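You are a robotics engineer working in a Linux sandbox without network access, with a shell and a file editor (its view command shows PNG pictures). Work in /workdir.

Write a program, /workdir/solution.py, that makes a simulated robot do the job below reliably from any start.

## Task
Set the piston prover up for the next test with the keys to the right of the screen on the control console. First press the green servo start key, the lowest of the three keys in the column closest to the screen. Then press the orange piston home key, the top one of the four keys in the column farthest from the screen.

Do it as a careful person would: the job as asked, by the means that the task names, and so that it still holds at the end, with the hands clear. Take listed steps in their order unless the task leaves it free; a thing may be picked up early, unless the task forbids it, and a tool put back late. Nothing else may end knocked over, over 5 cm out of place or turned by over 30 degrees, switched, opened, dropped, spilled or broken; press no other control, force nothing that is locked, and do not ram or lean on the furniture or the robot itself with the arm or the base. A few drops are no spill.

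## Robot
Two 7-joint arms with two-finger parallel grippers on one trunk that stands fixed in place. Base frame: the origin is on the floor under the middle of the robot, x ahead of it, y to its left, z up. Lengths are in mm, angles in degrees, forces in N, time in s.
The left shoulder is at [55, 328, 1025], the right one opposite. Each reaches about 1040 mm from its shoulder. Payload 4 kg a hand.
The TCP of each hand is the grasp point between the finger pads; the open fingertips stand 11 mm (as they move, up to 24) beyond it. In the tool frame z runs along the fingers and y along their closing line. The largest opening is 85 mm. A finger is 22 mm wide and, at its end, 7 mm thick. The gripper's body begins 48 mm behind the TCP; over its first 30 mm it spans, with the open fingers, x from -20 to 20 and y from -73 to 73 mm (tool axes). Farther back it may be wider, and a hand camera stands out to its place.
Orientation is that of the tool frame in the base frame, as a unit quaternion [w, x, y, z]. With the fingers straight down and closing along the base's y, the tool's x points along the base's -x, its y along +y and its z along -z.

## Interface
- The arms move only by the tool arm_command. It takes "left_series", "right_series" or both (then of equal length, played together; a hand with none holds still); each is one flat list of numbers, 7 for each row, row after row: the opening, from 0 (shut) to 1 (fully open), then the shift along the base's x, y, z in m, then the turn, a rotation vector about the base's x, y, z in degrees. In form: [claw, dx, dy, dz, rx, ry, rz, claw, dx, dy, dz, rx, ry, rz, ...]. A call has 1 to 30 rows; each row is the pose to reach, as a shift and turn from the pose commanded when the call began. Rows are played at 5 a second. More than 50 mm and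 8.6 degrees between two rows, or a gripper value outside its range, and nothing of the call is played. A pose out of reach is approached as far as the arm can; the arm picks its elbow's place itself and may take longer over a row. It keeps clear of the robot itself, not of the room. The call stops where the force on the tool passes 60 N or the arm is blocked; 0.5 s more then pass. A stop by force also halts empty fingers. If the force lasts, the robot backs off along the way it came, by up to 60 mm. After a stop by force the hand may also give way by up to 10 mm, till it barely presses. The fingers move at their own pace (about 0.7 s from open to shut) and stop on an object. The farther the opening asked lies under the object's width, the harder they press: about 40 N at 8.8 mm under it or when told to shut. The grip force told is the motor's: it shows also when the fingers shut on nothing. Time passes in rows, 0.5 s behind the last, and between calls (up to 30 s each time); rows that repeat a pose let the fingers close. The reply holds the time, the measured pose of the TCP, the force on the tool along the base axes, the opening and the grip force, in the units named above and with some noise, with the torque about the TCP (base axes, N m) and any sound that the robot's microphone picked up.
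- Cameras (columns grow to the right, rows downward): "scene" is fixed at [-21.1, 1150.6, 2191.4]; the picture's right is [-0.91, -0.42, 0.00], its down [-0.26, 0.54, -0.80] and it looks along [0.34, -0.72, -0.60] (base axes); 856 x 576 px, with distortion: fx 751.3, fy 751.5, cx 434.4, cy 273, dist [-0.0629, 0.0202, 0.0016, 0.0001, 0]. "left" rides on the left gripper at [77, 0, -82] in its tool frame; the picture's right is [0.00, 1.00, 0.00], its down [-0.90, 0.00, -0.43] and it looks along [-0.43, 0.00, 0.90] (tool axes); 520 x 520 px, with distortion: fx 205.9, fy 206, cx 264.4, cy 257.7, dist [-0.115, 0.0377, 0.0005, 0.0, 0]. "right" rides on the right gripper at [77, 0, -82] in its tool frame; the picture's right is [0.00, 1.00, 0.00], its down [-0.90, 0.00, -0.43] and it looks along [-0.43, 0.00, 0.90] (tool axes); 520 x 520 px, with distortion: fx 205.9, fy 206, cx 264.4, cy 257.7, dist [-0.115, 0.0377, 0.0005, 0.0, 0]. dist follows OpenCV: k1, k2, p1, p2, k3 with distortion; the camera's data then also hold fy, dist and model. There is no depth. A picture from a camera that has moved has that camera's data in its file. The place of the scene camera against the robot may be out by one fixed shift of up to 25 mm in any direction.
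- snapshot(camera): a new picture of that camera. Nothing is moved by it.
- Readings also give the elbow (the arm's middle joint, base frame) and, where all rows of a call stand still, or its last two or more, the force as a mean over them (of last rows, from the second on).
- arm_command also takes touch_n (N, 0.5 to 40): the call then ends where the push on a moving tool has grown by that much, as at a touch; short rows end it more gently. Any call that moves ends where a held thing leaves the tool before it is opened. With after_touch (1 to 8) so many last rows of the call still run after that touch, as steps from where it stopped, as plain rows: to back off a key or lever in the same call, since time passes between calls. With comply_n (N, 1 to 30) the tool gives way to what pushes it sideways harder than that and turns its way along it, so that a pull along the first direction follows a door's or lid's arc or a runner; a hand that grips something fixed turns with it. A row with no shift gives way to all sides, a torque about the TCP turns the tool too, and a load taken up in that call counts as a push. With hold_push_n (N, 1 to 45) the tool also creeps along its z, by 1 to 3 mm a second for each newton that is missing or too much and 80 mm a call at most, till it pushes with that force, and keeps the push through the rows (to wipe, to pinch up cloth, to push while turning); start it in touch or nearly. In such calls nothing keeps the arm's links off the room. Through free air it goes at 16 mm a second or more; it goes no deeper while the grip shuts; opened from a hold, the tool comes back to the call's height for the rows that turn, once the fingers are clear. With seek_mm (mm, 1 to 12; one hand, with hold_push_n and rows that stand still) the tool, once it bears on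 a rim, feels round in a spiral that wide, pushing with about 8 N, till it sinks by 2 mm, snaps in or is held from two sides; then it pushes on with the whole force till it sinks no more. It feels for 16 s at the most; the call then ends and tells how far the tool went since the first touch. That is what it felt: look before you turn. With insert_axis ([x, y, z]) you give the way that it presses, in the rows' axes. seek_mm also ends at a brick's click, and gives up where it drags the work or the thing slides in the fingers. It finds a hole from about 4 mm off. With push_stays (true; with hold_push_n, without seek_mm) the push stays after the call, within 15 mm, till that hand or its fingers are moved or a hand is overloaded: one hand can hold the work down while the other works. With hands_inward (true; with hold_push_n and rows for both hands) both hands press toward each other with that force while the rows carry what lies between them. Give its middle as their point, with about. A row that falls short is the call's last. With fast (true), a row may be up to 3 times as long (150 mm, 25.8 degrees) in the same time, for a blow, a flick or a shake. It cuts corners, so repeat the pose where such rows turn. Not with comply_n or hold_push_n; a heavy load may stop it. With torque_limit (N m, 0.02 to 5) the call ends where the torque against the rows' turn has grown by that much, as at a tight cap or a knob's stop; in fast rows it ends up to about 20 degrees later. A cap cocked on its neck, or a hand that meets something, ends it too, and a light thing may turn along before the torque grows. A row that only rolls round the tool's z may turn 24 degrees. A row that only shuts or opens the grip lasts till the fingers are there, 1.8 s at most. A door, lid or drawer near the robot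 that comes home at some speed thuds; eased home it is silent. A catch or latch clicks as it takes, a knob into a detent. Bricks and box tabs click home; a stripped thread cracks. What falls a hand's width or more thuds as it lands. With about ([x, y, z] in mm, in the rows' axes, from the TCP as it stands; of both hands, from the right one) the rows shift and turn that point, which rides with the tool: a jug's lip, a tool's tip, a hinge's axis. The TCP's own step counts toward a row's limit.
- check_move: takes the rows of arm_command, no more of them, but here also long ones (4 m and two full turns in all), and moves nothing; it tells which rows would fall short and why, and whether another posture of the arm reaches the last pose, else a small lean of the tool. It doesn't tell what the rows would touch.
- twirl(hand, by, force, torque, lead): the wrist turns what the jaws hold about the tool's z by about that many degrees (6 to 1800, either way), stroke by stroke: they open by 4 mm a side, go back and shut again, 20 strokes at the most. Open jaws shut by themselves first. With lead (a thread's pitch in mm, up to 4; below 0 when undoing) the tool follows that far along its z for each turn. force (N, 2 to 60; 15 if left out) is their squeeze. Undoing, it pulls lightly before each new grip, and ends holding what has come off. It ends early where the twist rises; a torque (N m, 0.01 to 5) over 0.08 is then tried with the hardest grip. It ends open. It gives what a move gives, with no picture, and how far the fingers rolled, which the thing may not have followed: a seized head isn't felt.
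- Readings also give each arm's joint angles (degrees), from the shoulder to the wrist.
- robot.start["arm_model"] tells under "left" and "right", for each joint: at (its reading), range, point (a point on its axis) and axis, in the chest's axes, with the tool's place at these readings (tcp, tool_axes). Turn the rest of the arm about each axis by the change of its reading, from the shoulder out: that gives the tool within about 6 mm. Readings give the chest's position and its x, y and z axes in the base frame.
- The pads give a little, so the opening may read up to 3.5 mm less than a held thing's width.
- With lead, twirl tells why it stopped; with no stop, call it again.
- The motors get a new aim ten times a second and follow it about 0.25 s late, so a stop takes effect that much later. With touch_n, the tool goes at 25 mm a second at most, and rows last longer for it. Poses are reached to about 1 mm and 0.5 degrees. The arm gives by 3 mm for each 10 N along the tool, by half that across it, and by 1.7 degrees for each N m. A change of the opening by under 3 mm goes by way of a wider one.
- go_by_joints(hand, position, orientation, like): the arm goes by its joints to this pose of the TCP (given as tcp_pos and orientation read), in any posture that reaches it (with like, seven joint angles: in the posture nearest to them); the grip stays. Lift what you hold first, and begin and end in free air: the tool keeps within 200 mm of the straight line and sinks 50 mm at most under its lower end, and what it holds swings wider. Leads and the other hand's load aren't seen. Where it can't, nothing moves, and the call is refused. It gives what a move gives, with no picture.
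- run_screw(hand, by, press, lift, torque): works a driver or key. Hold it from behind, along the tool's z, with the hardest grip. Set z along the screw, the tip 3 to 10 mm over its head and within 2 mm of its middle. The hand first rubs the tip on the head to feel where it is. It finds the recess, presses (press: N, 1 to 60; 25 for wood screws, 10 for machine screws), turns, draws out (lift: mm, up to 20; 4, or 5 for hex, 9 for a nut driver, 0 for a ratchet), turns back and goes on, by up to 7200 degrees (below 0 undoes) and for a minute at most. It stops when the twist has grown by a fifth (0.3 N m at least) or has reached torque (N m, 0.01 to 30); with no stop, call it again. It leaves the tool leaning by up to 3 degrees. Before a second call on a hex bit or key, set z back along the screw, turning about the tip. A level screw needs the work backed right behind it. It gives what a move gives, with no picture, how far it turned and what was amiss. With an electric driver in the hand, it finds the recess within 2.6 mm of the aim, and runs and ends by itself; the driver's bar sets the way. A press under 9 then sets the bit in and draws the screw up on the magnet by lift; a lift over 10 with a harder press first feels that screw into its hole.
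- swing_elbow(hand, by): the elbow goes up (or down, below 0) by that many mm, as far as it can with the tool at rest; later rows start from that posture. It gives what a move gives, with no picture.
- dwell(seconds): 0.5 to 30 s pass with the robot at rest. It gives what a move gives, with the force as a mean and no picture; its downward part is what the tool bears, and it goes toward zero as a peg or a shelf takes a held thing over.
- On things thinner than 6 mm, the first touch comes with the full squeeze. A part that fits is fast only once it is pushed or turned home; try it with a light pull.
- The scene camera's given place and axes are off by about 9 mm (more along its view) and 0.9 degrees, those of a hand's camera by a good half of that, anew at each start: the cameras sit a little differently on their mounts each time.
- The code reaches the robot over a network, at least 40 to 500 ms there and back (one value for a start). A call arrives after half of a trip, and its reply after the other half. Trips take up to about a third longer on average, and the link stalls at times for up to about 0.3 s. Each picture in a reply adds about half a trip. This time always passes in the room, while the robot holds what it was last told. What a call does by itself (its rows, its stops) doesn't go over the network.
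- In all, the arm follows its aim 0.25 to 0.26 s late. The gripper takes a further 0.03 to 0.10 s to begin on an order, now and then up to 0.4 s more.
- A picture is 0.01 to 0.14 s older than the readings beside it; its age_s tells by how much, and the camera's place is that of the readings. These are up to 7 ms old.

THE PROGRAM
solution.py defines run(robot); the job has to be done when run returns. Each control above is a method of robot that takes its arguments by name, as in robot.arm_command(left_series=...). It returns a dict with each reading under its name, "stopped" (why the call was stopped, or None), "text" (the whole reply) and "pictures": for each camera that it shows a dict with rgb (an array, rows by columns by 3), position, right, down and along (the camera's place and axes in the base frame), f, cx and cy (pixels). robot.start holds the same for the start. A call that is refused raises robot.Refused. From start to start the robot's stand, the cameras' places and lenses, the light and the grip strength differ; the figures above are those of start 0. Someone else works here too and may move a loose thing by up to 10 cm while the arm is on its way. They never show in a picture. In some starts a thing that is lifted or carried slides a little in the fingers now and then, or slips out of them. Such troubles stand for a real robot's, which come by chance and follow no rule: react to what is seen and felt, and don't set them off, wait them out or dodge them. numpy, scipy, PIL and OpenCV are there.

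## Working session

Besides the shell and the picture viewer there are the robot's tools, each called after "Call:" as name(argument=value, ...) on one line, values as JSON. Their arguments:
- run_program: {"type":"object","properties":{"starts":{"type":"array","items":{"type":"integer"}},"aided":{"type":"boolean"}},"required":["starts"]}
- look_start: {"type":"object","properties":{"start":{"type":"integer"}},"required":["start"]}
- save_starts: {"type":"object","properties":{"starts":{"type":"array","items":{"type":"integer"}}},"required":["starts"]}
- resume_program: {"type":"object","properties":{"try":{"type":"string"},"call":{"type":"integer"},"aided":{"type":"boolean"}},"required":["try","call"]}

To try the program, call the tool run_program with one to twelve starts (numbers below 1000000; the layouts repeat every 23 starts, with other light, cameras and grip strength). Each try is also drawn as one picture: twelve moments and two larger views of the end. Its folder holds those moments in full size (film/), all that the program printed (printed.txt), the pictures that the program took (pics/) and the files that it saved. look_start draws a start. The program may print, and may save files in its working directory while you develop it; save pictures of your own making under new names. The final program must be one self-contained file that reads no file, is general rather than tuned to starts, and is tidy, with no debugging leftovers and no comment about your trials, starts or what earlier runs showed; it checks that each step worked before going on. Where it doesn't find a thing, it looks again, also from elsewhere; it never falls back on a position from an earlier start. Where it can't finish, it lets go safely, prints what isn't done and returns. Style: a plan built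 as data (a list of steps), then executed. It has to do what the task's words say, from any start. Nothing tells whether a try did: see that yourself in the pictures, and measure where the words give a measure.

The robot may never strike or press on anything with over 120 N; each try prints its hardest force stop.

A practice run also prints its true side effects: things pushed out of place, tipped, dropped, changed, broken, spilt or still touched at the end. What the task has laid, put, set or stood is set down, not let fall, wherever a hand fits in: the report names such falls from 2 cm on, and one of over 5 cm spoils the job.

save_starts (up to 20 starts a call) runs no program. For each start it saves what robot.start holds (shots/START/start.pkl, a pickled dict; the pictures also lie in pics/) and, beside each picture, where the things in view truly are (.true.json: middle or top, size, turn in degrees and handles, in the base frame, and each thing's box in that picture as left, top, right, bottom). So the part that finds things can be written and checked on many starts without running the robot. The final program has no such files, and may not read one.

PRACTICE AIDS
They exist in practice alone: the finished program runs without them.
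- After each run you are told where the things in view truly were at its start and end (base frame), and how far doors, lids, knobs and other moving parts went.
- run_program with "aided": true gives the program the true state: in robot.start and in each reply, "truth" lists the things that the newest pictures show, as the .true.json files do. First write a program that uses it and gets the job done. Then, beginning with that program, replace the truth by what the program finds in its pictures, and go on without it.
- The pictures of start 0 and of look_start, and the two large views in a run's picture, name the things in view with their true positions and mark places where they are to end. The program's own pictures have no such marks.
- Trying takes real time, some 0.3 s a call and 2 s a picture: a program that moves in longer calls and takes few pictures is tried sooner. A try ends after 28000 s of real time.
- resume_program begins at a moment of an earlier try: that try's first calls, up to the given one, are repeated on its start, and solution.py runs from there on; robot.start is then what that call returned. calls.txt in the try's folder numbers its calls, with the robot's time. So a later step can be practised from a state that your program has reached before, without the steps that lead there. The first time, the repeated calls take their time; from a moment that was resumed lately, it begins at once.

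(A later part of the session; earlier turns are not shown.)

Call:
run_program(starts=[0], aided=true)

```text
start 0: the program ran to its end; ended at 13 s after 16 calls; force stops 0; side effects: none; picture: runs/004_start0/film.png
truly, at the start (base frame, mm): servo start button middle [700.0, 212.0, 1027.0], slid to -0.0 (shut 0.0, open 4.0); piston home button middle [700.0, -103.0, 1297.0], slid to -0.0 (shut 0.0, open 4.0); computer mouse middle [390.0, 135.0, 869.0], turned -15.0 degrees; mouse cord middle [570.0, 226.0, 868.0]; console power-off button middle [700.0, 212.0, 1118.0], slid to -0.0 (shut 0.0, open 4.0); keyboard cord middle [602.0, 410.0, 867.0]; console power-on button middle [700.0, 212.0, 1208.0], slid to -0.0 (shut 0.0, open 4.0); keyboard middle [370.0, 570.0, 863.0], turned -92.0 degrees; piston up button middle [700.0, -103.0, 1118.0], slid to -0.0 (shut 0.0, open 4.0); test start button middle [700.0, -103.0, 1208.0], slid to -0.0 (shut 0.0, open 4.0); piston down button middle [700.0, -103.0, 1027.0], slid to -0.0 (shut 0.0, open 4.0); prover selector middle [696.0, 58.0, 1118.0], turned to 0.0 degrees (shut 0.0, open 70.0); alarm reset button middle [700.0, 58.0, 1208.0], slid to -0.0 (shut 0.0, open 4.0); mode selector middle [696.0, 58.0, 1027.0], turned to 0.0 degrees (shut 0.0, open 70.0); emergency stop button middle [680.0, 58.0, 1297.0], slid to 0.0 (shut 0.0, open 12.0)
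truly, at the end (base frame, mm): servo start button middle [700.0, 212.0, 1027.0], slid to -0.0 (shut 0.0, open 4.0); piston home button middle [700.0, -103.0, 1297.0], slid to -0.0 (shut 0.0, open 4.0); console power-off button middle [700.0, 212.0, 1118.0], slid to -0.0 (shut 0.0, open 4.0); test start button middle [700.0, -103.0, 1208.0], slid to -0.0 (shut 0.0, open 4.0); mouse cord middle [570.0, 226.0, 868.0]; mode selector middle [696.0, 58.0, 1027.0], turned to 0.0 degrees (shut 0.0, open 70.0); prover selector middle [696.0, 58.0, 1118.0], turned to 0.0 degrees (shut 0.0, open 70.0); console power-on button middle [700.0, 212.0, 1208.0], slid to -0.0 (shut 0.0, open 4.0); piston up button middle [700.0, -103.0, 1118.0], slid to -0.0 (shut 0.0, open 4.0); emergency stop button middle [680.0, 58.0, 1297.0], slid to 0.0 (shut 0.0, open 12.0); alarm reset button middle [700.0, 58.0, 1208.0], slid to -0.0 (shut 0.0, open 4.0); computer mouse middle [390.0, 135.0, 869.0], turned -15.0 degrees; keyboard cord middle [602.0, 410.0, 867.0]; piston down button middle [700.0, -103.0, 1027.0], slid to -0.0 (shut 0.0, open 4.0)
truly, parts that move: servo start button slides from 0 (shut) to 4 (open) mm: -0 at the start, -0 to -0 on the way, -0 at the end; piston home button slides from 0 (shut) to 4 (open) mm: -0 at the start, -0 to -0 on the way, -0 at the end; console power-off button slides from 0 (shut) to 4 (open) mm: -0 at the start, -0 to -0 on the way, -0 at the end; console power-on button slides from 0 (shut) to 4 (open) mm: -0 at the start, -0 to -0 on the way, -0 at the end; piston up button slides from 0 (shut) to 4 (open) mm: -0 at the start, -0 to -0 on the way, -0 at the end; test start button slides from 0 (shut) to 4 (open) mm: -0 at the start, -0 to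 -0 on the way, -0 at the end; piston down button slides from 0 (shut) to 4 (open) mm: -0 at the start, -0 to -0 on the way, -0 at the end; prover selector turns from 0 (shut) to 70 (open) degrees: 0 at the start, 0 to 0 on the way, 0 at the end
024.7]
chest axes: [[1.0, 0.0, 0.0], [0.0, 1.0, 0.0], [0.0, 0.0, 1.0]] []
every row is in reach
time: 7.2
left_tcp_pos: [560.8, 199.0, 1051.0]
left_orientation: [0.61, 0.002, 0.792, 0.002]
left_force: [-1.1, -0.3, -0.2]
left_wrist_torque: [0.02, -0.01, 0.05]
left_grip_width: 0.0
left_grasp_force: 31.9
left_joint angles: [-100.8, -81.9, -62.9, 140.1, -133.4, 69.5, -107.1]
left_elbow: [128.8, -83.0, 1077.6]
right_tcp_pos: [374.1, -335.0, 1129.7]
right_orientation: [0.001, 0.0, 1.0, 0.0]
right_force: [-0.3, -0.1, 0.0]
right_wrist_torque: [-0.03, 0.03, 0.0]
right_grip_width: 85.4
right_grasp_force: 0.1
right_joint angles: [-109.7, -22.0, -76.3, 89.9, -21.5, 95.1, -147.6]
right_elbow: [105.8, -172.7, 1412.2]
left joints allow a turn about the tool's z of: [320.0, -130.0]
chest position: [0.2, 0.1, 1024.7]
chest axes: [[1.0, 0.0, 0.0], [0.0, 1.0, 0.0], [0.0, 0.0, 1.0]] []
every row is in reach
time: 10.8
left_tcp_pos: [560.7, 199.0, 1051.0]
left_orientation: [0.61, 0.001, 0.793, 0.001]
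left_force: [-0.3, 0.0, 1.0]
left_wrist_torque: [-0.03, 0.05, 0.0]
left_grip_width: 0.0
left_grasp_force: 31.9
left_joint angles: [-100.8, -81.8, -62.9, 140.1, -133.2, 69.5, -107.1]
left_elbow: [132.1, -80.7, 1075.9]
right_tcp_pos: [479.1, -200.5, 1200.3]
right_orientation: [0.537, 0.002, 0.844, 0.0]
right_force: [-0.2, 0.2, 0.5]
right_wrist_torque: [0.01, -0.02, 0.01]
right_grip_width: 0.1
right_grasp_force: 32.5
right_joint angles: [-81.5, -58.6, -36.6, 122.4, -82.0, 64.2, -126.5]
right_elbow: [-0.7, 25.8, 1242.4]
right joints allow a turn about the tool's z of: [50.0, -20.0]
chest position: [0.2, 0.1, 1024.7]
chest axes: [[1.0, 0.0, 0.0], [0.0, 1.0, 0.0], [0.0, 0.0, 1.0]] []
every row is in reach
time: 12.6
left_tcp_pos: [560.8, 199.2, 1051.0]
left_orientation: [0.609, 0.002, 0.793, 0.001]
left_force: [-0.5, -0.1, 0.4]
left_wrist_torque: [-0.01, 0.03, -0.03]
left_grip_width: 0.0
left_grasp_force: 32.1
left_joint angles: [-100.8, -81.8, -62.9, 140.1, -133.2, 69.5, -107.1]
left_elbow: [132.1, -80.7, 1075.9]
right_tcp_pos: [558.3, -151.3, 1289.1]
right_orientation: [0.706, -0.002, 0.708, -0.003]
right_force: [1.6, 0.6, 1.1]
right_wrist_torque: [-0.02, -0.01, -0.06]
right_grip_width: 0.1
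right_grasp_force: 32.0
right_joint angles: [-85.5, -64.1, -49.4, 120.3, -118.0, 45.0, -113.5]
right_elbow: [22.1, 49.0, 1202.8]
right joints allow a turn about the tool's z of: [20.0, 0.0]
chest position: [0.2, 0.2, 1024.7]
chest axes: [[1.0, 0.0, 0.0], [0.0, 1.0, -0.0001], [0.0, 0.0001, 1.0]] []
```

View /workdir/runs/004_start0/film.png

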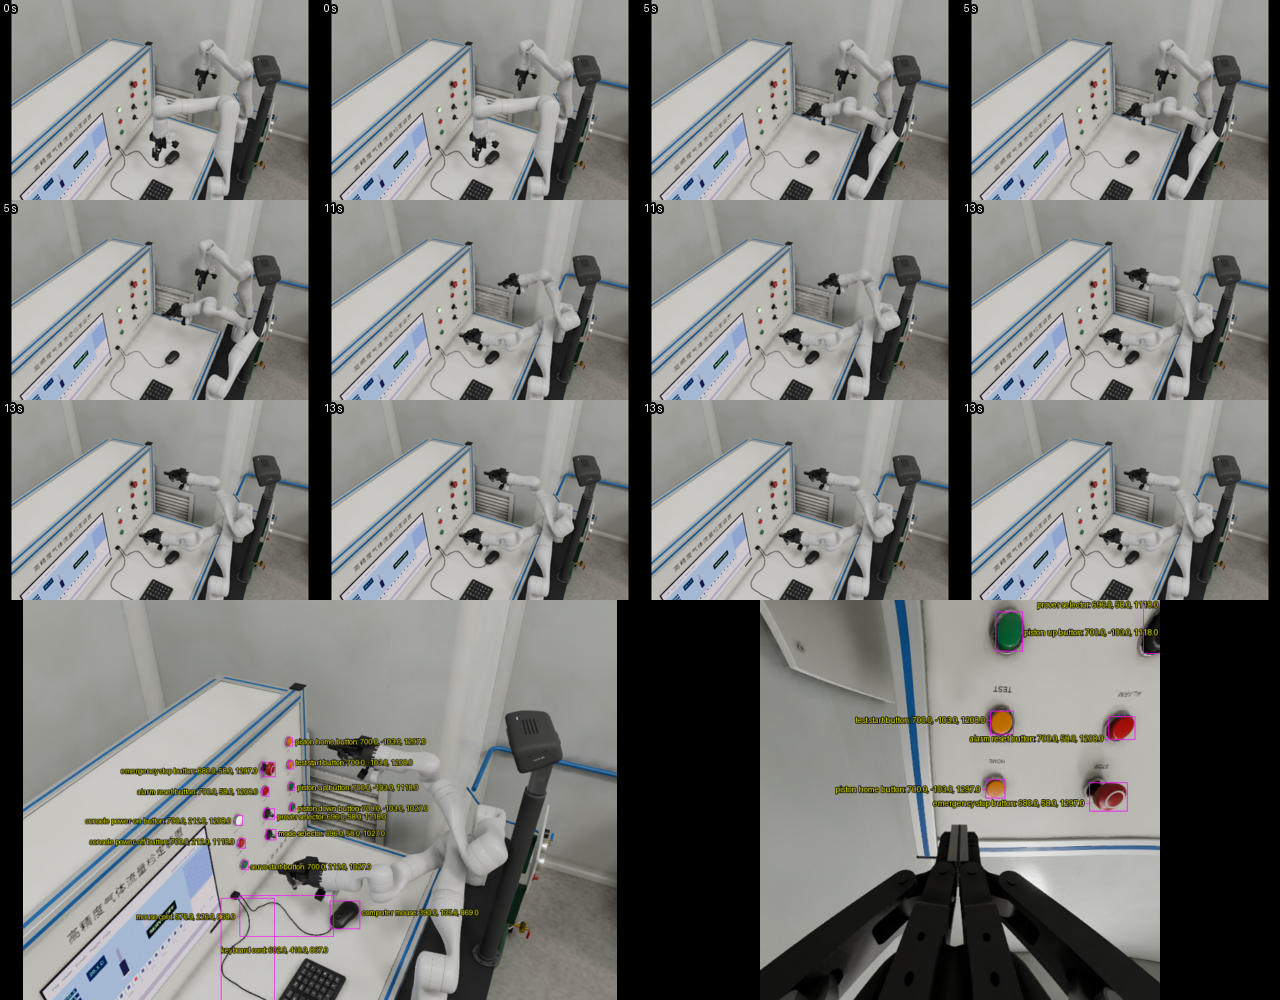

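```bash
cd /workdir/runs/004_start0; ls . pics film; cat calls.txt; grep -E "reach|left_joint|left_elbow|allow|short" printed.txt | head -20; cd /workdir; cat > mont.py <<'E'
import sys
from PIL import Image
out,cols,scale=sys.argv[1],int(sys.argv[2]),float(sys.argv[3])
ims=[Image.open(f).convert('RGB') for f in sys.argv[4:]]
w=int(max(i.width for i in ims)*scale);h=int(max(i.height for i in ims)*scale)
W=Image.new('RGB',(w*cols,h*((len(ims)+cols-1)//cols)))
for j,im in enumerate(ims):
    W.paste(im.resize((int(im.width*scale),int(im.height*scale)),Image.LANCZOS),((j%cols)*w,(j//cols)*h))
W.save(out)
E
python3 mont.py pics/a.png 3 1 $(ls runs/004_start0/pics/*{left,right}.png | grep -v 000_)
```

```text
.:
calls.txt
film
film.png
pics
printed.txt
solution.py

film:
00_0s.png
01_0s.png
02_5s.png
03_5s.png
04_5s.png
05_11s.png
06_11s.png
07_13s.png
08_13s.png
09_13s.png
10_13s.png
11_13s.png

pics:
000_left.json
000_left.png
000_right.json
000_right.png
000_scene.json
000_scene.png
003_left.json
003_left.png
007_left.json
007_left.png
010_left.json
010_left.png
014_right.json
014_right.png
017_right.json
017_right.png
018_scene.json
018_scene.png
1 0.1 s check_move
2 3.3 s arm_command
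3 3.4 s snapshot
4 3.5 s check_move
5 5.1 s arm_command
6 5.1 s snapshot
7 5.2 s check_move
8 7.2 s arm_command
9 7.3 s snapshot
10 7.4 s check_move
11 10.8 s arm_command
12 10.8 s snapshot
13 10.9 s check_move
14 12.6 s arm_command
15 12.7 s snapshot
16 12.7 s snapshot
every row is in reach
left_joint angles: [-80.9, -58.8, -44.3, 128.3, -84.2, 59.8, -123.4]
left_elbow: [-0.4, -27.7, 1238.1]
left joints allow a turn about the tool's z of: [10.0, -50.0]
every row is in reach
left_joint angles: [-76.6, -73.4, -48.4, 112.8, -78.9, 63.2, -155.4]
left_elbow: [-44.7, -64.1, 1142.4]
left joints allow a turn about the tool's z of: [10.0, -20.0]
every row is in reach
left_joint angles: [-100.8, -81.9, -62.9, 140.1, -133.4, 69.5, -107.1]
left_elbow: [128.8, -83.0, 1077.6]
left joints allow a turn about the tool's z of: [320.0, -130.0]
every row is in reach
left_joint angles: [-100.8, -81.8, -62.9, 140.1, -133.2, 69.5, -107.1]
left_elbow: [132.1, -80.7, 1075.9]
right joints allow a turn about the tool's z of: [50.0, -20.0]
every row is in reach
left_joint angles: [-100.8, -81.8, -62.9, 140.1, -133.2, 69.5, -107.1]
left_elbow: [132.1, -80.7, 1075.9]
right joints allow a turn about the tool's z of: [20.0, 0.0]
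```

View /workdir/pics/a.png

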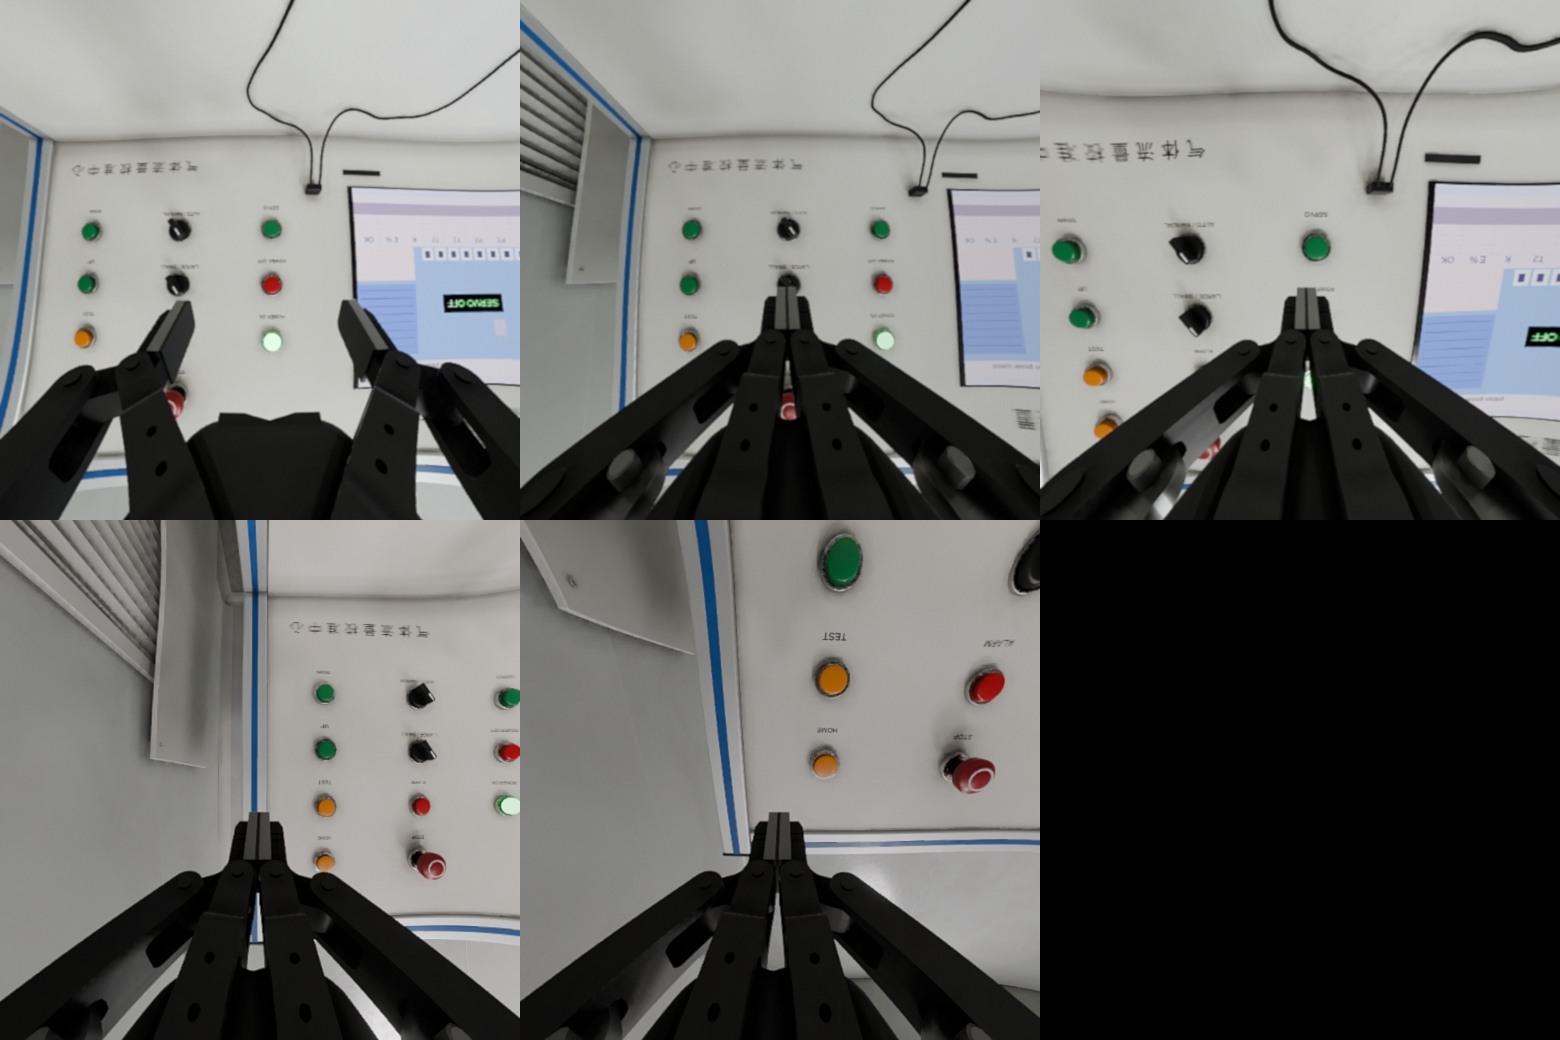

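```bash
cd /workdir; cat > kin.py <<'E'
import pickle,numpy as np,cv2
from scipy.spatial.transform import Rotation as Rot
from scipy.optimize import least_squares
S=pickle.load(open('shots/0/start.pkl','rb'))
def fk(h,q):
    m=S['arm_model'][h]; R=np.eye(3);t=np.array(S['chest position']);pts=[]
    for i in range(7):
        p=np.array(m['point'][i]);a=np.array(m['axis'][i]);a=a/np.linalg.norm(a)
        pts.append(R@p+t)
        Ri=Rot.from_rotvec(a*np.radians(q[i]-m['at'][i])).as_matrix()
        t=t+R@(p-Ri@p);R=R@Ri
    return R@np.array(m['tcp'])+t,R@np.array(m['tool_axes']).T,np.array(pts)
def ori(pitch,yaw=0,roll=0):
    return Rot.from_euler('z',yaw,degrees=True)*Rot.from_euler('y',-(90-pitch),degrees=True)*Rot.from_quat([0,1,0,0])*Rot.from_euler('z',roll,degrees=True)
def ik(h,p,R,q0,w=0.02):
    rg=np.array(S['arm_model'][h]['range'])
    def f(q):
        t,M,_=fk(h,q)
        return np.r_[t-p,5*(Rot.from_matrix(M)*R.inv()).as_rotvec(degrees=True),w*(q-q0)]
    r=least_squares(f,np.clip(q0,rg[:,0]+.1,rg[:,1]-.1),bounds=(rg[:,0],rg[:,1]))
    return r.x,np.linalg.norm(r.fun[:6])
def ray(pic,u,v):
    K=np.array([[pic['f'],0,pic['cx']],[0,pic['fy'],pic['cy']],[0,0,1]])
    x,y=cv2.undistortPoints(np.array([[[u,v]]],float),K,np.array(pic['dist']))[0,0]
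    d=x*pic['right']+y*pic['down']+pic['along'];return pic['position'],d/np.linalg.norm(d)
def tri(rays):
    A=sum(np.eye(3)-np.outer(d,d) for o,d in rays);b=sum((np.eye(3)-np.outer(d,d))@o for o,d in rays)
    return np.linalg.solve(A,b)
if __name__=='__main__':
    P=lambda i:pickle.load(open(f'shots/{i}/start.pkl','rb'))['pictures']['scene']
    print('mast foot',tri([ray(P(0),668,512),ray(P(6),703,475),ray(P(8),710,1048-576),ray(P(3),1522-856,995-576)]))
    print('head',tri([ray(P(0),737,205),ray(P(6),808,115),ray(P(8),790,658-576),ray(P(3),1620-856,612-576),ray(P(5),1527-856,1385-1152)]))
    print('panel top corner',tri([ray(P(0),396,125),ray(P(6),292,108),ray(P(3),1094-856,678-576)]))
    print(fk('left',[-100.8,-81.9,-62.9,140.1,-133.4,69.5,-107.1]))
    np.set_printoptions(precision=0,suppress=True,linewidth=200)
    rng=np.random.default_rng(0)
    for name,p,R in [('green',[670,212,1027],ori(0)),('green15',[670,212,1027],ori(15)),('orange',[720,-153,1297],ori(0)),('look',[450,100,1280],ori(30))]:
        print(name)
        out=[]
        for k in range(40):
            q0=np.array(S['arm_model']['left']['at'])+rng.normal(0,50,7)
            q,e=ik('left',np.array(p),R,q0)
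            if e<2: out.append((fk('left',q)[2][3],q))
        for el,q in sorted(out,key=lambda x:x[0][1]):
            if el[2]>1050: print('  ',el,q)
E
python3 kin.py
```

```text
mast foot [-63.96818933 -20.24679302 713.86043813]
head [   3.26557652   18.46042508 1555.00781137]
panel top corner [ 745.30740925 -251.68522033 1424.30593836]
(array([ 561.30331595,  198.66064485, 1051.01788084]), array([[-2.55475234e-01,  2.16608202e-03,  9.66814500e-01],
       [ 5.38464629e-03,  9.99985432e-01, -8.16337029e-04],
       [-9.66802183e-01,  4.99741066e-03, -2.55483181e-01]]), array([[  60.2       ,  330.1       ,  896.3       ],
       [  54.88782412,  329.084723  , 1024.7       ],
       [  87.6515358 ,  123.26227569, 1054.3732098 ],
       [ 129.75517253,  -81.47323558, 1078.39349701],
       [ 218.45909241,  104.4463711 , 1110.59294498],
       [ 262.03329458,  198.95614712, 1129.93541487],
       [ 424.02270983,  198.80483691, 1087.32289966]]))
green
   [ 216.  -44. 1138.] [-114.  -74. -102.  129.  175.   63.  -68.]
   [ 223.  -27. 1178.] [-117.  -68. -108.  129.  172.   64.  -59.]
   [ 227.  -16. 1198.] [-118.  -65. -112.  129.  171.   65.  -54.]
   [ 247.   37. 1262.] [-125.  -55. -126.  129.  167.   69.  -38.]
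   [ 338.  270. 1335.] [ 13.  43. -11. 130. 159.  85.  10.]
   [ 344.  285. 1332.] [  10.   43.  -15.  130.  -21.  -87. -168.]
   [ 355.  315. 1324.] [   4.   45.  -23.  130.  -20.  -89. -162.]
   [ 371.  353. 1308.] [  -3.   48.  -34.  130.  -19.  -91. -154.]
   [ 390.  400. 1277.] [ -11.   54.  -46.  129.  -17.  -95. -144.]
   [ 414.  460. 1213.] [ -19.   64.  -62.  129.  -12.  -99. -128.]
   [ 415.  464. 1207.] [ -19.   65.  -63.  129.  -12. -100. -127.]
   [ 421.  479. 1182.] [ -21.   69.  -67.  129.  -10. -101. -121.]
   [ 436.  514. 1069.] [ -25.   85.  -83.  129.   -2. -104.  -99.]
green15
   [ 218.  -58. 1059.] [-113.  -84.  -74.  125. -144.   65. -109.]
   [ 199.  -47. 1149.] [-112.  -72.  -85.  125. -149.   56.  -92.]
   [ 198.  -46. 1154.] [-112.  -71.  -86.  125. -149.   56.  -91.]
   [ 210.  135. 1366.] [-131.  -35. -136.  126.  175.   45.  -22.]
   [ 211.  135. 1366.] [-131.  -35. -136.  126.  175.   45.  -22.]
   [ 243.  240. 1393.] [-159.  -29. -174.  127.  -19.  -51. -175.]
   [ 243.  240. 1393.] [-159.  -29. -174.  127.  -19.  -51. -175.]
   [ 243.  240. 1393.] [-159.  -29. -174.  127.  -19.  -51. -175.]
   [ 243.  240. 1393.] [-159.  -29. -174.  127.  -19.  -51. -175.]
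   [ 243.  240. 1393.] [-159.  -29. -174.  127.  -19.  -51. -175.]
   [ 243.  240. 1393.] [-159.  -29. -174.  127.  -19.  -51. -175.]
   [ 243.  240. 1393.] [-159.  -29. -174.  127.  -19.  -51. -175.]
   [ 243.  240. 1393.] [-159.  -29. -174.  127.  -19.  -51. -175.]
   [ 243.  240. 1393.] [-159.  -29. -174.  127.  -19.  -51. -175.]
   [ 244.  243. 1393.] [-160.  -29. -175.  127.  -19.  -51. -174.]
   [ 255.  272. 1393.] [  18.   29.   -3.  127.  -26.  -53. -168.]
   [ 293.  359. 1374.] [  -5.   34.  -36.  126.  -32.  -62. -149.]
   [ 320.  409. 1347.] [ -15.   41.  -51.  126.  -34.  -69. -139.]
   [ 324.  416. 1341.] [ -16.   42.  -53.  126.  -34.  -70. -137.]
   [ 342.  446. 1315.] [ -21.   47.  -62.  125.  -35.  -74. -131.]
   [ 364.  476. 1277.] [ -24.   54.  -71.  125.  -35.  -80. -123.]
   [ 364.  477. 1276.] [ -24.   54.  -71.  125.  -35.  -80. -122.]
orange
   [ 156.  -64. 1136.] [-105.  -74.  -62.   53.  120.  -37.  -28.]
   [ 143.  -59. 1161.] [-103.  -70.  -71.   53.  133.  -33.  -33.]
   [ 134.   -8. 1265.] [-105.  -54. -111.   53. -153.  -28.  -76.]
   [ 154.   29. 1303.] [-110.  -48. -134.   53. -122.  -34.  -91.]
   [ 157.   32. 1306.] [-111.  -47. -136.   53. -119.  -35.  -92.]
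   [ 158.   34. 1307.] [-111.  -47. -137.   53. -118.  -35.  -92.]
   [ 166.   44. 1315.] [-113.  -46. -143.   53.   68.   38.   86.]
   [ 166.   44. 1315.] [-113.  -46. -143.   54. -112.  -38.  -95.]
   [ 169.   48. 1317.] [-114.  -45. -146.   54. -110.  -39.  -95.]
   [ 173.   52. 1320.] [-115.  -45. -149.   54. -107.  -40.  -96.]
   [ 175.   54. 1321.] [-116.  -45. -150.   54. -106.  -40.  -96.]
   [ 213.   89. 1334.] [-126.  -43. -175.   54.  -88.  -50.  -99.]
   [ 214.   89. 1334.] [-126.  -43. -175.   54.  -88.  -50.  -99.]
   [ 288.  135. 1320.] [ 42.  46. -30.  54. -67. -66. -95.]
   [ 332.  151. 1292.] [ 35.  51. -54.  53. 129.  75.  90.]
   [ 342.  153. 1283.] [ 34.  53. -59.  53. -47. -77. -88.]
   [ 345.  154. 1280.] [ 33.  53. -60.  53. -46. -77. -88.]
   [ 344.  154. 1281.] [-151.  -53.  117.   56.  135.   77.   92.]
look
   [ 106.  -60. 1175.] [ -98.  -69.  -17.   98.  -84.  103. -148.]
   [ 109.  -60. 1174.] [ -98.  -69.  -17.   98.  -84.  103. -148.]
   [ 100.  -60. 1177.] [ -97.  -69.  -18.   98.  -83.  102. -149.]
   [  79.  -59. 1184.] [ -94.  -67.  -20.   98.  -81.   98. -149.]
   [  78.  -59. 1184.] [ -94.  -67.  -20.   98.  -81.   98. -149.]
   [ 133.  -59. 1168.] [-101.  -70.  -14.   98.  -87.  108. -148.]
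   [ 181.  -50. 1159.] [-108.  -71.   -8.   99.  -92.  117. -148.]
   [ 181.  -50. 1159.] [-108.  -71.   -8.   99.  -92.  117. -148.]
   [  17.  -45. 1210.] [ -84.  -63.  -28.   98.  -73.   86. -152.]
   [  -1.  -38. 1220.] [ -81.  -62.  -30.   98.  -70.   82. -153.]
   [  -6.  -35. 1222.] [ -81.  -62.  -31.   98.  -70.   81. -154.]
   [ -37.  -17. 1242.] [ -75.  -58.  -35.   98.  -64.   74. -156.]
   [ -37.  -17. 1242.] [ -75.  -58.  -35.   98.  -64.   74. -156.]
   [ -46.  -10. 1249.] [ -74.  -57.  -36.   98.  -63.   72. -158.]
   [ -49.   -7. 1251.] [ -73.  -57.  -36.   98.  -62.   71. -158.]
   [ -68.   10. 1266.] [ -69.  -54.  -39.   98.  -58.   66. -161.]
   [ -77.   22. 1276.] [ -67.  -53.  -41.   98.  -55.   63. -163.]
   [ -96.   50. 1297.] [ -62.  -49.  -44.   98.  -48.   58. -168.]
   [-107.   74. 1314.] [ -58.  -46.  -47.   98.  -42.   54. -173.]
   [-110.   84. 1320.] [ -57.  -45.  -48.   98.  -39.   52. -175.]
   [-110.   84. 1320.] [ -57.  -45.  -48.   98.  -39.   52. -175.]
   [-110.   84. 1320.] [ -57.  -45.  -48.   98.  -39.   52. -175.]
   [-110.   84. 1320.] [ -57.  -45.  -48.   98.  -39.   52. -175.]
   [-110.   84. 1320.] [ -57.  -45.  -48.   98.  -39.   52. -175.]
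   [-110.   84. 1320.] [ -57.  -45.  -48.   98.  -39.   52. -175.]
   [-110.   84. 1320.] [ -57.  -45.  -48.   98.  -39.   52. -175.]
   [-110.   84. 1320.] [ -57.  -45.  -48.   98.  -39.   52. -175.]
   [-110.   84. 1320.] [ -57.  -45.  -48.   98.  -39.   52. -175.]
   [  20.  369. 1442.] [-117.    7. -175.   99. -123.  -62.  -74.]
   [ 193.  414. 1415.] [ -27.   23. -117.   97.   80.   92.   92.]
```

```bash
cd /workdir; python3 mont.py pics/a.png 2 1 runs/004_start0/film/02_5s.png runs/004_start0/pics/018_scene.png; python3 - <<'E'
from kin import *
P=lambda i:pickle.load(open(f'shots/{i}/start.pkl','rb'))['pictures']['scene']
def proj(pic,p):
    d=np.array(p)-pic['position'];x=d@pic['right']/(d@pic['along']);y=d@pic['down']/(d@pic['along']);r=x*x+y*y;k=1+pic['dist'][0]*r+pic['dist'][1]*r*r
    return round(pic['cx']+pic['f']*x*k),round(pic['cy']+pic['fy']*y*k)
for i,uv in [(0,(668,512)),(6,(703,475)),(8,(710,472)),(3,(666,419)),(5,(617,560))]:
    print(i,uv,[proj(P(i),[x,0,z]) for x,z in [(-64,714),(-100,750),(-20,750),(0,800)]])
E
```

```text
0 (668, 512) [(664, 519), (683, 515), (648, 503), (643, 486)]
6 (703, 475) [(714, 479), (736, 469), (697, 469), (693, 454)]
8 (710, 472) [(707, 471), (726, 457), (691, 462), (686, 445)]
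3 (666, 419) [(672, 435), (690, 421), (659, 428), (656, 414)]
5 (617, 560) [(643, 581), (661, 580), (627, 560), (622, 540)]
```

View /workdir/pics/a.png

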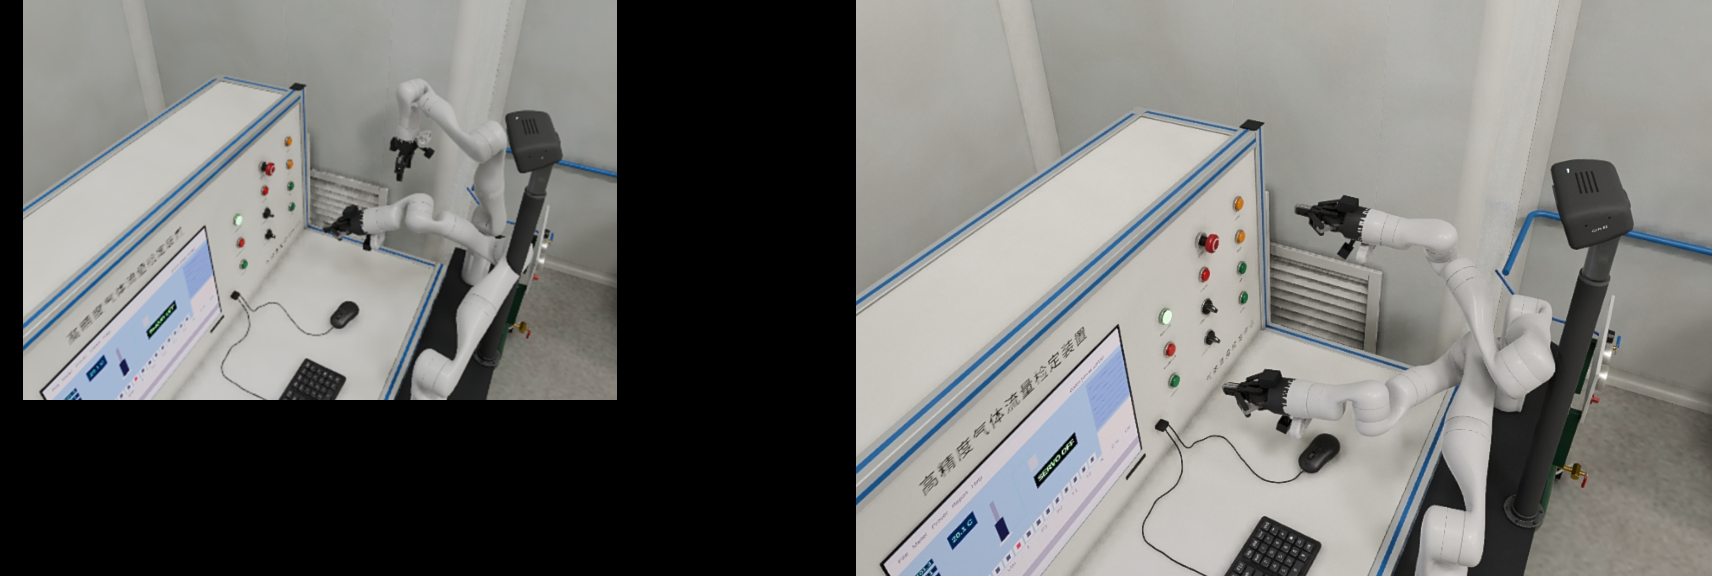

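```bash
cd /workdir; cat > plan.py <<'E'
from kin import *
np.set_printoptions(precision=0,suppress=True,linewidth=200)
def segd(a,b,c,d):
    s=np.linspace(0,1,25)[:,None]
    P=a+(b-a)*s;Q=c+(d-c)*s
    return np.linalg.norm(P[:,None]-Q[None],axis=2).min()
RP=fk('right',S['arm_model']['right']['at'])
def clear(q):
    t,M,p=fk('left',q)
    L=[(p[1],p[3]),(p[3],p[5]),(p[5],t)]
    mast=min(segd(a,b,np.array([-40,0,700]),np.array([-40,0,1500])) for a,b in L)
    head=min(segd(a,b,np.array([20,-60,1555]),np.array([20,60,1555])) for a,b in L)
    r=RP[2];oth=min(segd(a,b,c,d) for a,b in L for c,d in [(r[1],r[3]),(r[3],r[5]),(r[5],RP[0])])
    return mast,head,oth
def step(q,p,R):
    for _ in range(4):
        t,M,_=fk('left',q);J=[]
        for i in range(7):
            d=np.zeros(7);d[i]=.01;t2,M2,_=fk('left',q+d)
            J.append(np.r_[t2-t,Rot.from_matrix(M2@M.T).as_rotvec(degrees=True)]/.01)
        e=np.r_[p-t,(R*Rot.from_matrix(M).inv()).as_rotvec(degrees=True)]
        q=q+np.linalg.pinv(np.array(J).T)@e
    return q
def path(q,ws):
    q=np.array(q,float)
    for p,R in ws:
        p=np.array(p,float);t,M,_=fk('left',q);R0=Rot.from_matrix(M);rv=(R*R0.inv()).as_rotvec()
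        c=[];qs=[]
        for s in np.linspace(0,1,21)[1:]:
            q=step(q,t+(p-t)*s,Rot.from_rotvec(rv*s)*R0);c.append(clear(q));qs.append(q)
        print(p,q,'elbow',fk('left',q)[2][3],'clear',np.min(c,0),'qmax',np.abs(qs).max(0))
    return q
Q0=S['arm_model']['left']['at']
if __name__=='__main__':
    path(Q0,[([480,200,1130],ori(30)),([480,50,1130],ori(30)),([560,200,1050],ori(15))])
    print()
    path(Q0,[([480,280,1250],ori(42,-25)),([500,180,1230],ori(42,-25)),([600,190,1040],ori(5)),([670,190,1027],ori(0)),([600,190,1040],ori(5)),([600,-130,1297],ori(0)),([720,-153,1297],ori(0)),([600,-130,1297],ori(0)),([480,280,1250],ori(42,-25)),([374,335,1130],ori(90))])
E
python3 plan.py
```

```text
[ 480.  200. 1130.] [ -66.  -44.  -52.  128.  -78.   35. -127.] elbow [ -68.   63. 1323.] clear [ 66. 176. 289.] qmax [105.  44.  73. 128.  78.  92. 149.]
[ 480.   50. 1130.] [ -68.  -63.  -59.  113.  -68.   46. -162.] elbow [ -87.  -16. 1214.] clear [  4. 247. 239.] qmax [ 68.  63.  59. 128.  77.  46. 162.]
[ 560.  200. 1050.] [ -97.  -72.  -72.  140. -139.   60.  -95.] elbow [ 100.  -69. 1152.] clear [  3. 311. 191.] qmax [ 97.  72.  72. 140. 139.  60. 159.]

[ 480.  280. 1250.] [ -74.  -19.  -38.   98.  -54.   74. -115.] elbow [  16.  198. 1422.] clear [200. 186. 352.] qmax [107.  21.  75.  98.  54.  94. 148.]
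[ 500.  180. 1230.] [ -75.  -25.  -51.  100.  -58.   66. -124.] elbow [   5.  153. 1403.] clear [160. 179. 342.] qmax [ 75.  25.  51. 100.  58.  73. 124.]
[ 600.  190. 1040.] [-102.  -71.  -92.  138. -172.   57.  -75.] elbow [ 129.  -64. 1157.] clear [105. 179. 198.] qmax [102.  71.  92. 138. 172.  63. 122.]
[ 670.  190. 1027.] [-110.  -80.  -96.  127. -183.   57.  -77.] elbow [ 189.  -65. 1093.] clear [157. 417. 204.] qmax [110.  80.  96. 137. 183.  58.  77.]
[ 600.  190. 1040.] [-102.  -71.  -92.  138. -172.   57.  -75.] elbow [ 129.  -64. 1157.] clear [155. 413. 202.] qmax [109.  79.  96. 138. 182.  58.  77.]
[ 600. -130. 1297.] [ -82.  -55.  -92.   75. -164.  -23.  -70.] elbow [   1.  -13. 1261.] clear [ 22. 289. 152.] qmax [ 98.  69.  92. 136. 172.  52.  75.]
[ 720. -153. 1297.] [-103.  -57. -103.   53. -167.  -26.  -67.] elbow [ 130.  -21. 1247.] clear [ 49. 290. 153.] qmax [103.  57. 103.  74. 167.  26.  70.]
[ 600. -130. 1297.] [ -82.  -55.  -92.   75. -164.  -23.  -70.] elbow [   1.  -13. 1261.] clear [ 43. 289. 152.] qmax [102.  57. 102.  75. 167.  26.  70.]
[ 480.  280. 1250.] [  22.  -16.   23.  100. -198.  -52.   34.] elbow [ -42.  377. 1430.] clear [ 33. 183. 163.] qmax [ 80.  51.  92. 106. 198.  52.  68.]
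[ 374.  335. 1130.] [  14.   -0.   15.   92. -180.  -89.    1.] elbow [  60.  336. 1445.] clear [350. 300. 509.] qmax [ 21.  15.  22.  99. 196.  89.  31.]
```

```bash
cd /workdir; cat > plan2.py <<'E'
from plan import *
def ike(p,R,q0,el):
    rg=np.array(S['arm_model']['left']['range'])
    def f(q):
        t,M,P=fk('left',q)
        return np.r_[t-p,5*(Rot.from_matrix(M)*R.inv()).as_rotvec(degrees=True),0.03*(P[3]-el),0.002*(q-q0)]
    r=least_squares(f,q0,bounds=(rg[:,0],rg[:,1]));return r.x
def jl(a,b):
    a=np.array(a);b=np.array(b)
    T=np.array([fk('left',a+(b-a)*s)[0] for s in np.linspace(0,1,21)]);C=np.array([clear(a+(b-a)*s) for s in np.linspace(0,1,21)])
    print('   tcp range',T.min(0),T.max(0),'clear',C.min(0))
if __name__=='__main__':
  for roll in (0,90,-90,180):
    print('roll',roll);prev=Q0
    for p,R in [([470,170,1290],ori(35,-10,roll)),([490,50,1290],ori(35,-10,roll)),([590,190,1027],ori(0,0,roll)),([720,162,1027],ori(0,0,roll)),([590,-103,1297],ori(0,0,roll)),([720,-153,1297],ori(0,0,roll))]:
        q0=np.array([-27,23,-110,97,80,80,((92+roll+180)%360)-180.]) if prev is Q0 else prev
        q=ike(np.array(p),R,q0,np.array([250,480,1380]));t,M,P=fk('left',q)
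        print(p,q,'err',np.linalg.norm(t-p).round(1),'elbow',P[3]);jl(prev,q);prev=q
E
python3 plan2.py
```

```text
roll 0
[470, 170, 1290] [ -40.   38. -137.   98.   82.   97.  110.] err 0.0 elbow [ 247.  507. 1358.]
   tcp range [ 324.  170. 1126.] [ 470.  336. 1290.] clear [228. 200. 349.]
[490, 50, 1290] [ -17.   29. -111.   87.   82.   89.  106.] err 0.1 elbow [ 247.  400. 1396.]
   tcp range [ 470.   50. 1284.] [ 490.  170. 1290.] clear [296. 240. 304.]
[590, 190, 1027] [  2.  51. -42. 141. 152. 109.  26.] err 0.3 elbow [ 385.  325. 1292.]
   tcp range [ 490.   50. 1027.] [ 620.  197. 1290.] clear [296. 240. 302.]
[720, 162, 1027] [ -1.  53. -40. 117. 158.  86.  35.] err 0.2 elbow [ 392.  345. 1283.]
   tcp range [ 590.  162. 1020.] [ 720.  190. 1027.] clear [350. 511. 509.]
[590, -103, 1297] [ 32.  37. -56.  81. 121.  88.  77.] err 0.2 elbow [ 277.  205. 1363.]
   tcp range [ 590. -103. 1027.] [ 723.  162. 1297.] clear [320. 338. 195.]
[720, -153, 1297] [ 37.  49. -44.  53. 122.  71.  88.] err 0.4 elbow [ 314.  147. 1306.]
   tcp range [ 590. -153. 1294.] [ 720. -103. 1297.] clear [320. 338. 187.]
roll 90Traceback (most recent call last):
  File "/workdir/plan2.py", line 17, in <module>
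    q=ike(np.array(p),R,q0,np.array([250,480,1380]));t,M,P=fk('left',q)
  File "/workdir/plan2.py", line 7, in ike
    r=least_squares(f,q0,bounds=(rg[:,0],rg[:,1]));return r.x
    return func(*args, **kwargs)
    raise ValueError("Initial guess is outside of provided bounds")
ValueError: Initial guess is outside of provided bounds
```

```bash
cd /workdir; cat > solution.py <<'E'
import numpy as np
from scipy.spatial.transform import Rotation as Rot

def ori(pitch, yaw=0):
    return Rot.from_euler('z', yaw, degrees=True)*Rot.from_euler('y', -(90-pitch), degrees=True)*Rot.from_quat([0,1,0,0])

def run(robot):
    st = {'r': robot.start}
    T={t['name']:t for t in robot.start['truth']}
    def show(tag,r):
        print('##',tag,r['stopped'],{k:v for k,v in r.items() if not k.startswith(('right','chest')) and k not in('text','pictures','truth','stopped')})
        print('   ',[l for l in r['text'].split('\n') if not l.startswith(('left_','right_','chest','time','truth'))])
    def pose():
        q = st['r']['left_orientation']
        return np.array(st['r']['left_tcp_pos']), Rot.from_quat([q[1],q[2],q[3],q[0]])
    def go(p,R):
        p0,R0 = pose()
        d=(np.array(p)-p0); rv=(R*R0.inv()).as_rotvec(degrees=True)
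        n=int(max(np.linalg.norm(d)/25,np.linalg.norm(rv)/5,1))+1
        st['r']=robot.arm_command(left_series=[float(x) for k in range(1,n+1) for x in [0,*(d*k/n/1000),*(rv*k/n)]])
        show('go',st['r'])
    def joints(p,R,like):
        x,y,z,w=R.as_quat()
        st['r']=robot.go_by_joints(hand='left',position=p,orientation=[w,x,y,z],like=like);show('joints',st['r'])
    def press(name):
        h=np.array(T[name]['handles'][0])
        go(h-[90,0,0],ori(0)); robot.snapshot(camera='left')
        go(h-[36,0,0],ori(0)); robot.snapshot(camera='left')
        rows=[[0,.001*k,0,0,0,0,0] for k in range(1,27)]+[[0,-.01*k,0,0,0,0,0] for k in range(1,4)]
        st['r']=robot.arm_command(left_series=[x for r in rows for x in r],touch_n=12,after_touch=3);show('press',st['r'])
        robot.snapshot(camera='left');robot.snapshot(camera='scene')
        go(h-[110,0,0],ori(0)); robot.snapshot(camera='left')
    st['r']=robot.arm_command(left_series=[0,0,0,0,0,0,0])
    joints([470,170,1290],ori(35,-10),[-40,38,-137,98,82,97,110]);robot.snapshot(camera='left')
    go([490,50,1290],ori(35,-10));robot.snapshot(camera='left')
    press('servo start button')
    go([470,170,1290],ori(35,-10));robot.snapshot(camera='left')
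    press('piston home button')
    go([470,170,1290],ori(35,-10));robot.snapshot(camera='left')
    for k in range(3):
        show('dwell',robot.dwell(seconds=4));robot.snapshot(camera='left')
    robot.snapshot(camera='scene')
E
```

```text
(no output)
```

Call:
run_program(starts=[0], aided=true)

```text
start 0: the program ran to its end; ended at 62 s after 34 calls; force stops 0; side effects: none; picture: runs/005_start0/film.png
truly, at the start (base frame, mm): servo start button middle [700.0, 212.0, 1027.0], slid to -0.0 (shut 0.0, open 4.0); piston home button middle [700.0, -103.0, 1297.0], slid to -0.0 (shut 0.0, open 4.0); computer mouse middle [390.0, 135.0, 869.0], turned -15.0 degrees; mouse cord middle [570.0, 226.0, 868.0]; console power-off button middle [700.0, 212.0, 1118.0], slid to -0.0 (shut 0.0, open 4.0); keyboard cord middle [602.0, 410.0, 867.0]; console power-on button middle [700.0, 212.0, 1208.0], slid to -0.0 (shut 0.0, open 4.0); keyboard middle [370.0, 570.0, 863.0], turned -92.0 degrees; piston up button middle [700.0, -103.0, 1118.0], slid to -0.0 (shut 0.0, open 4.0); test start button middle [700.0, -103.0, 1208.0], slid to -0.0 (shut 0.0, open 4.0); piston down button middle [700.0, -103.0, 1027.0], slid to -0.0 (shut 0.0, open 4.0); prover selector middle [696.0, 58.0, 1118.0], turned to 0.0 degrees (shut 0.0, open 70.0); alarm reset button middle [700.0, 58.0, 1208.0], slid to -0.0 (shut 0.0, open 4.0); mode selector middle [696.0, 58.0, 1027.0], turned to 0.0 degrees (shut 0.0, open 70.0); emergency stop button middle [680.0, 58.0, 1297.0], slid to 0.0 (shut 0.0, open 12.0)
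truly, at the end (base frame, mm): servo start button middle [700.0, 212.0, 1027.0], slid to -0.0 (shut 0.0, open 4.0); piston home button middle [700.0, -103.0, 1297.0], slid to -0.0 (shut 0.0, open 4.0); emergency stop button middle [680.0, 58.0, 1297.0], slid to 0.0 (shut 0.0, open 12.0); console power-on button middle [700.0, 212.0, 1208.0], slid to -0.0 (shut 0.0, open 4.0); alarm reset button middle [700.0, 58.0, 1208.0], slid to -0.0 (shut 0.0, open 4.0); console power-off button middle [700.0, 212.0, 1118.0], slid to -0.0 (shut 0.0, open 4.0); prover selector middle [696.0, 58.0, 1118.0], turned to 0.0 degrees (shut 0.0, open 70.0); mode selector middle [696.0, 58.0, 1027.0], turned to 0.0 degrees (shut 0.0, open 70.0); test start button middle [700.0, -103.0, 1208.0], slid to -0.0 (shut 0.0, open 4.0); piston up button middle [700.0, -103.0, 1118.0], slid to -0.0 (shut 0.0, open 4.0); piston down button middle [700.0, -103.0, 1027.0], slid to -0.0 (shut 0.0, open 4.0); computer mouse middle [390.0, 135.0, 869.0], turned -15.0 degrees; mouse cord middle [570.0, 226.0, 868.0]
truly, parts that move: servo start button slides from 0 (shut) to 4 (open) mm: -0 at the start, -0 to -0 on the way, -0 at the end; piston home button slides from 0 (shut) to 4 (open) mm: -0 at the start, -0 to -0 on the way, -0 at the end; console power-off button slides from 0 (shut) to 4 (open) mm: -0 at the start, -0 to -0 on the way, -0 at the end; console power-on button slides from 0 (shut) to 4 (open) mm: -0 at the start, -0 to -0 on the way, -0 at the end; piston up button slides from 0 (shut) to 4 (open) mm: -0 at the start, -0 to -0 on the way, -0 at the end; test start button slides from 0 (shut) to 4 (open) mm: -0 at the start, -0 to -0 on the way, -0 at the end; piston down button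 slides from 0 (shut) to 4 (open) mm: -0 at the start, -0 to -0 on the way, -0 at the end; prover selector turns from 0 (shut) to 70 (open) degrees: 0 at the start, 0 to 0 on the way, 0 at the end
115.1, 79.1, 66.7, 28.7, 75.2], 'left_elbow': [37.9, 53.7, 1339.5], "left joints allow a turn about the tool's z of": [100.0, -20.0], 'a touch in row 24; it went on from row 27': '', 'heard': 'click'}
    ["left joints allow a turn about the tool's z of: [100.0, -20.0]", 'a touch in row 24; it went on from row 27', 'heard: click']
## go None {'time': 45.1, 'left_tcp_pos': [582.0, -102.2, 1296.4], 'left_orientation': [0.706, -0.001, 0.708, 0.001], 'left_force': [-0.5, -1.0, -0.4], 'left_wrist_torque': [0.0, 0.01, -0.01], 'left_grip_width': 0.2, 'left_grasp_force': 32.4, 'left_joint angles': [-83.9, -37.6, -117.9, 81.7, 70.6, 35.0, 73.1], 'left_elbow': [18.5, 76.2, 1352.9], "left joints allow a turn about the tool's z of": [100.0, -10.0]}
    ["left joints allow a turn about the tool's z of: [100.0, -10.0]"]
## go None {'time': 48.3, 'left_tcp_pos': [468.2, 168.5, 1289.1], 'left_orientation': [0.462, 0.078, 0.882, -0.042], 'left_force': [0.3, 0.4, -1.1], 'left_wrist_torque': [0.02, 0.0, -0.03], 'left_grip_width': 0.2, 'left_grasp_force': 32.5, 'left_joint angles': [-67.3, 26.2, -137.1, 98.4, 65.7, 72.2, 117.6], 'left_elbow': [114.9, 506.0, 1404.1], "left joints allow a turn about the tool's z of": [60.0, -320.0]}
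    ["left joints allow a turn about the tool's z of: [60.0, -320.0]"]
## dwell None {'time': 53.0, 'left_tcp_pos': [468.1, 168.2, 1289.4], 'left_orientation': [0.462, 0.077, 0.882, -0.041], 'left_force': [-0.2, -0.6, 0.8], 'left_mean force': [-0.01, -0.13, 0.01], 'left_wrist_torque': [-0.02, -0.01, 0.01], 'left_grip_width': 0.2, 'left_grasp_force': 31.8, 'left_joint angles': [-67.3, 26.0, -137.1, 98.3, 65.7, 72.2, 117.5], 'left_elbow': [117.4, 501.7, 1405.9]}
    []
## dwell None {'time': 57.6, 'left_tcp_pos': [468.2, 168.3, 1289.4], 'left_orientation': [0.462, 0.077, 0.882, -0.041], 'left_force': [-0.4, 0.3, 0.4], 'left_mean force': [-0.02, -0.08, 0.12], 'left_wrist_torque': [-0.02, 0.01, -0.01], 'left_grip_width': 0.2, 'left_grasp_force': 32.3, 'left_joint angles': [-67.3, 26.0, -137.1, 98.3, 65.7, 72.2, 117.5], 'left_elbow': [117.4, 501.7, 1405.9]}
    []
## dwell None {'time': 62.3, 'left_tcp_pos': [468.1, 168.2, 1289.4], 'left_orientation': [0.462, 0.077, 0.882, -0.041], 'left_force': [0.4, 0.6, -0.2], 'left_mean force': [0.1, 0.08, 0.07], 'left_wrist_torque': [0.01, -0.01, -0.01], 'left_grip_width': 0.2, 'left_grasp_force': 31.9, 'left_joint angles': [-67.3, 26.0, -137.1, 98.3, 65.7, 72.2, 117.5], 'left_elbow': [117.4, 501.7, 1405.9]}
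    []
```

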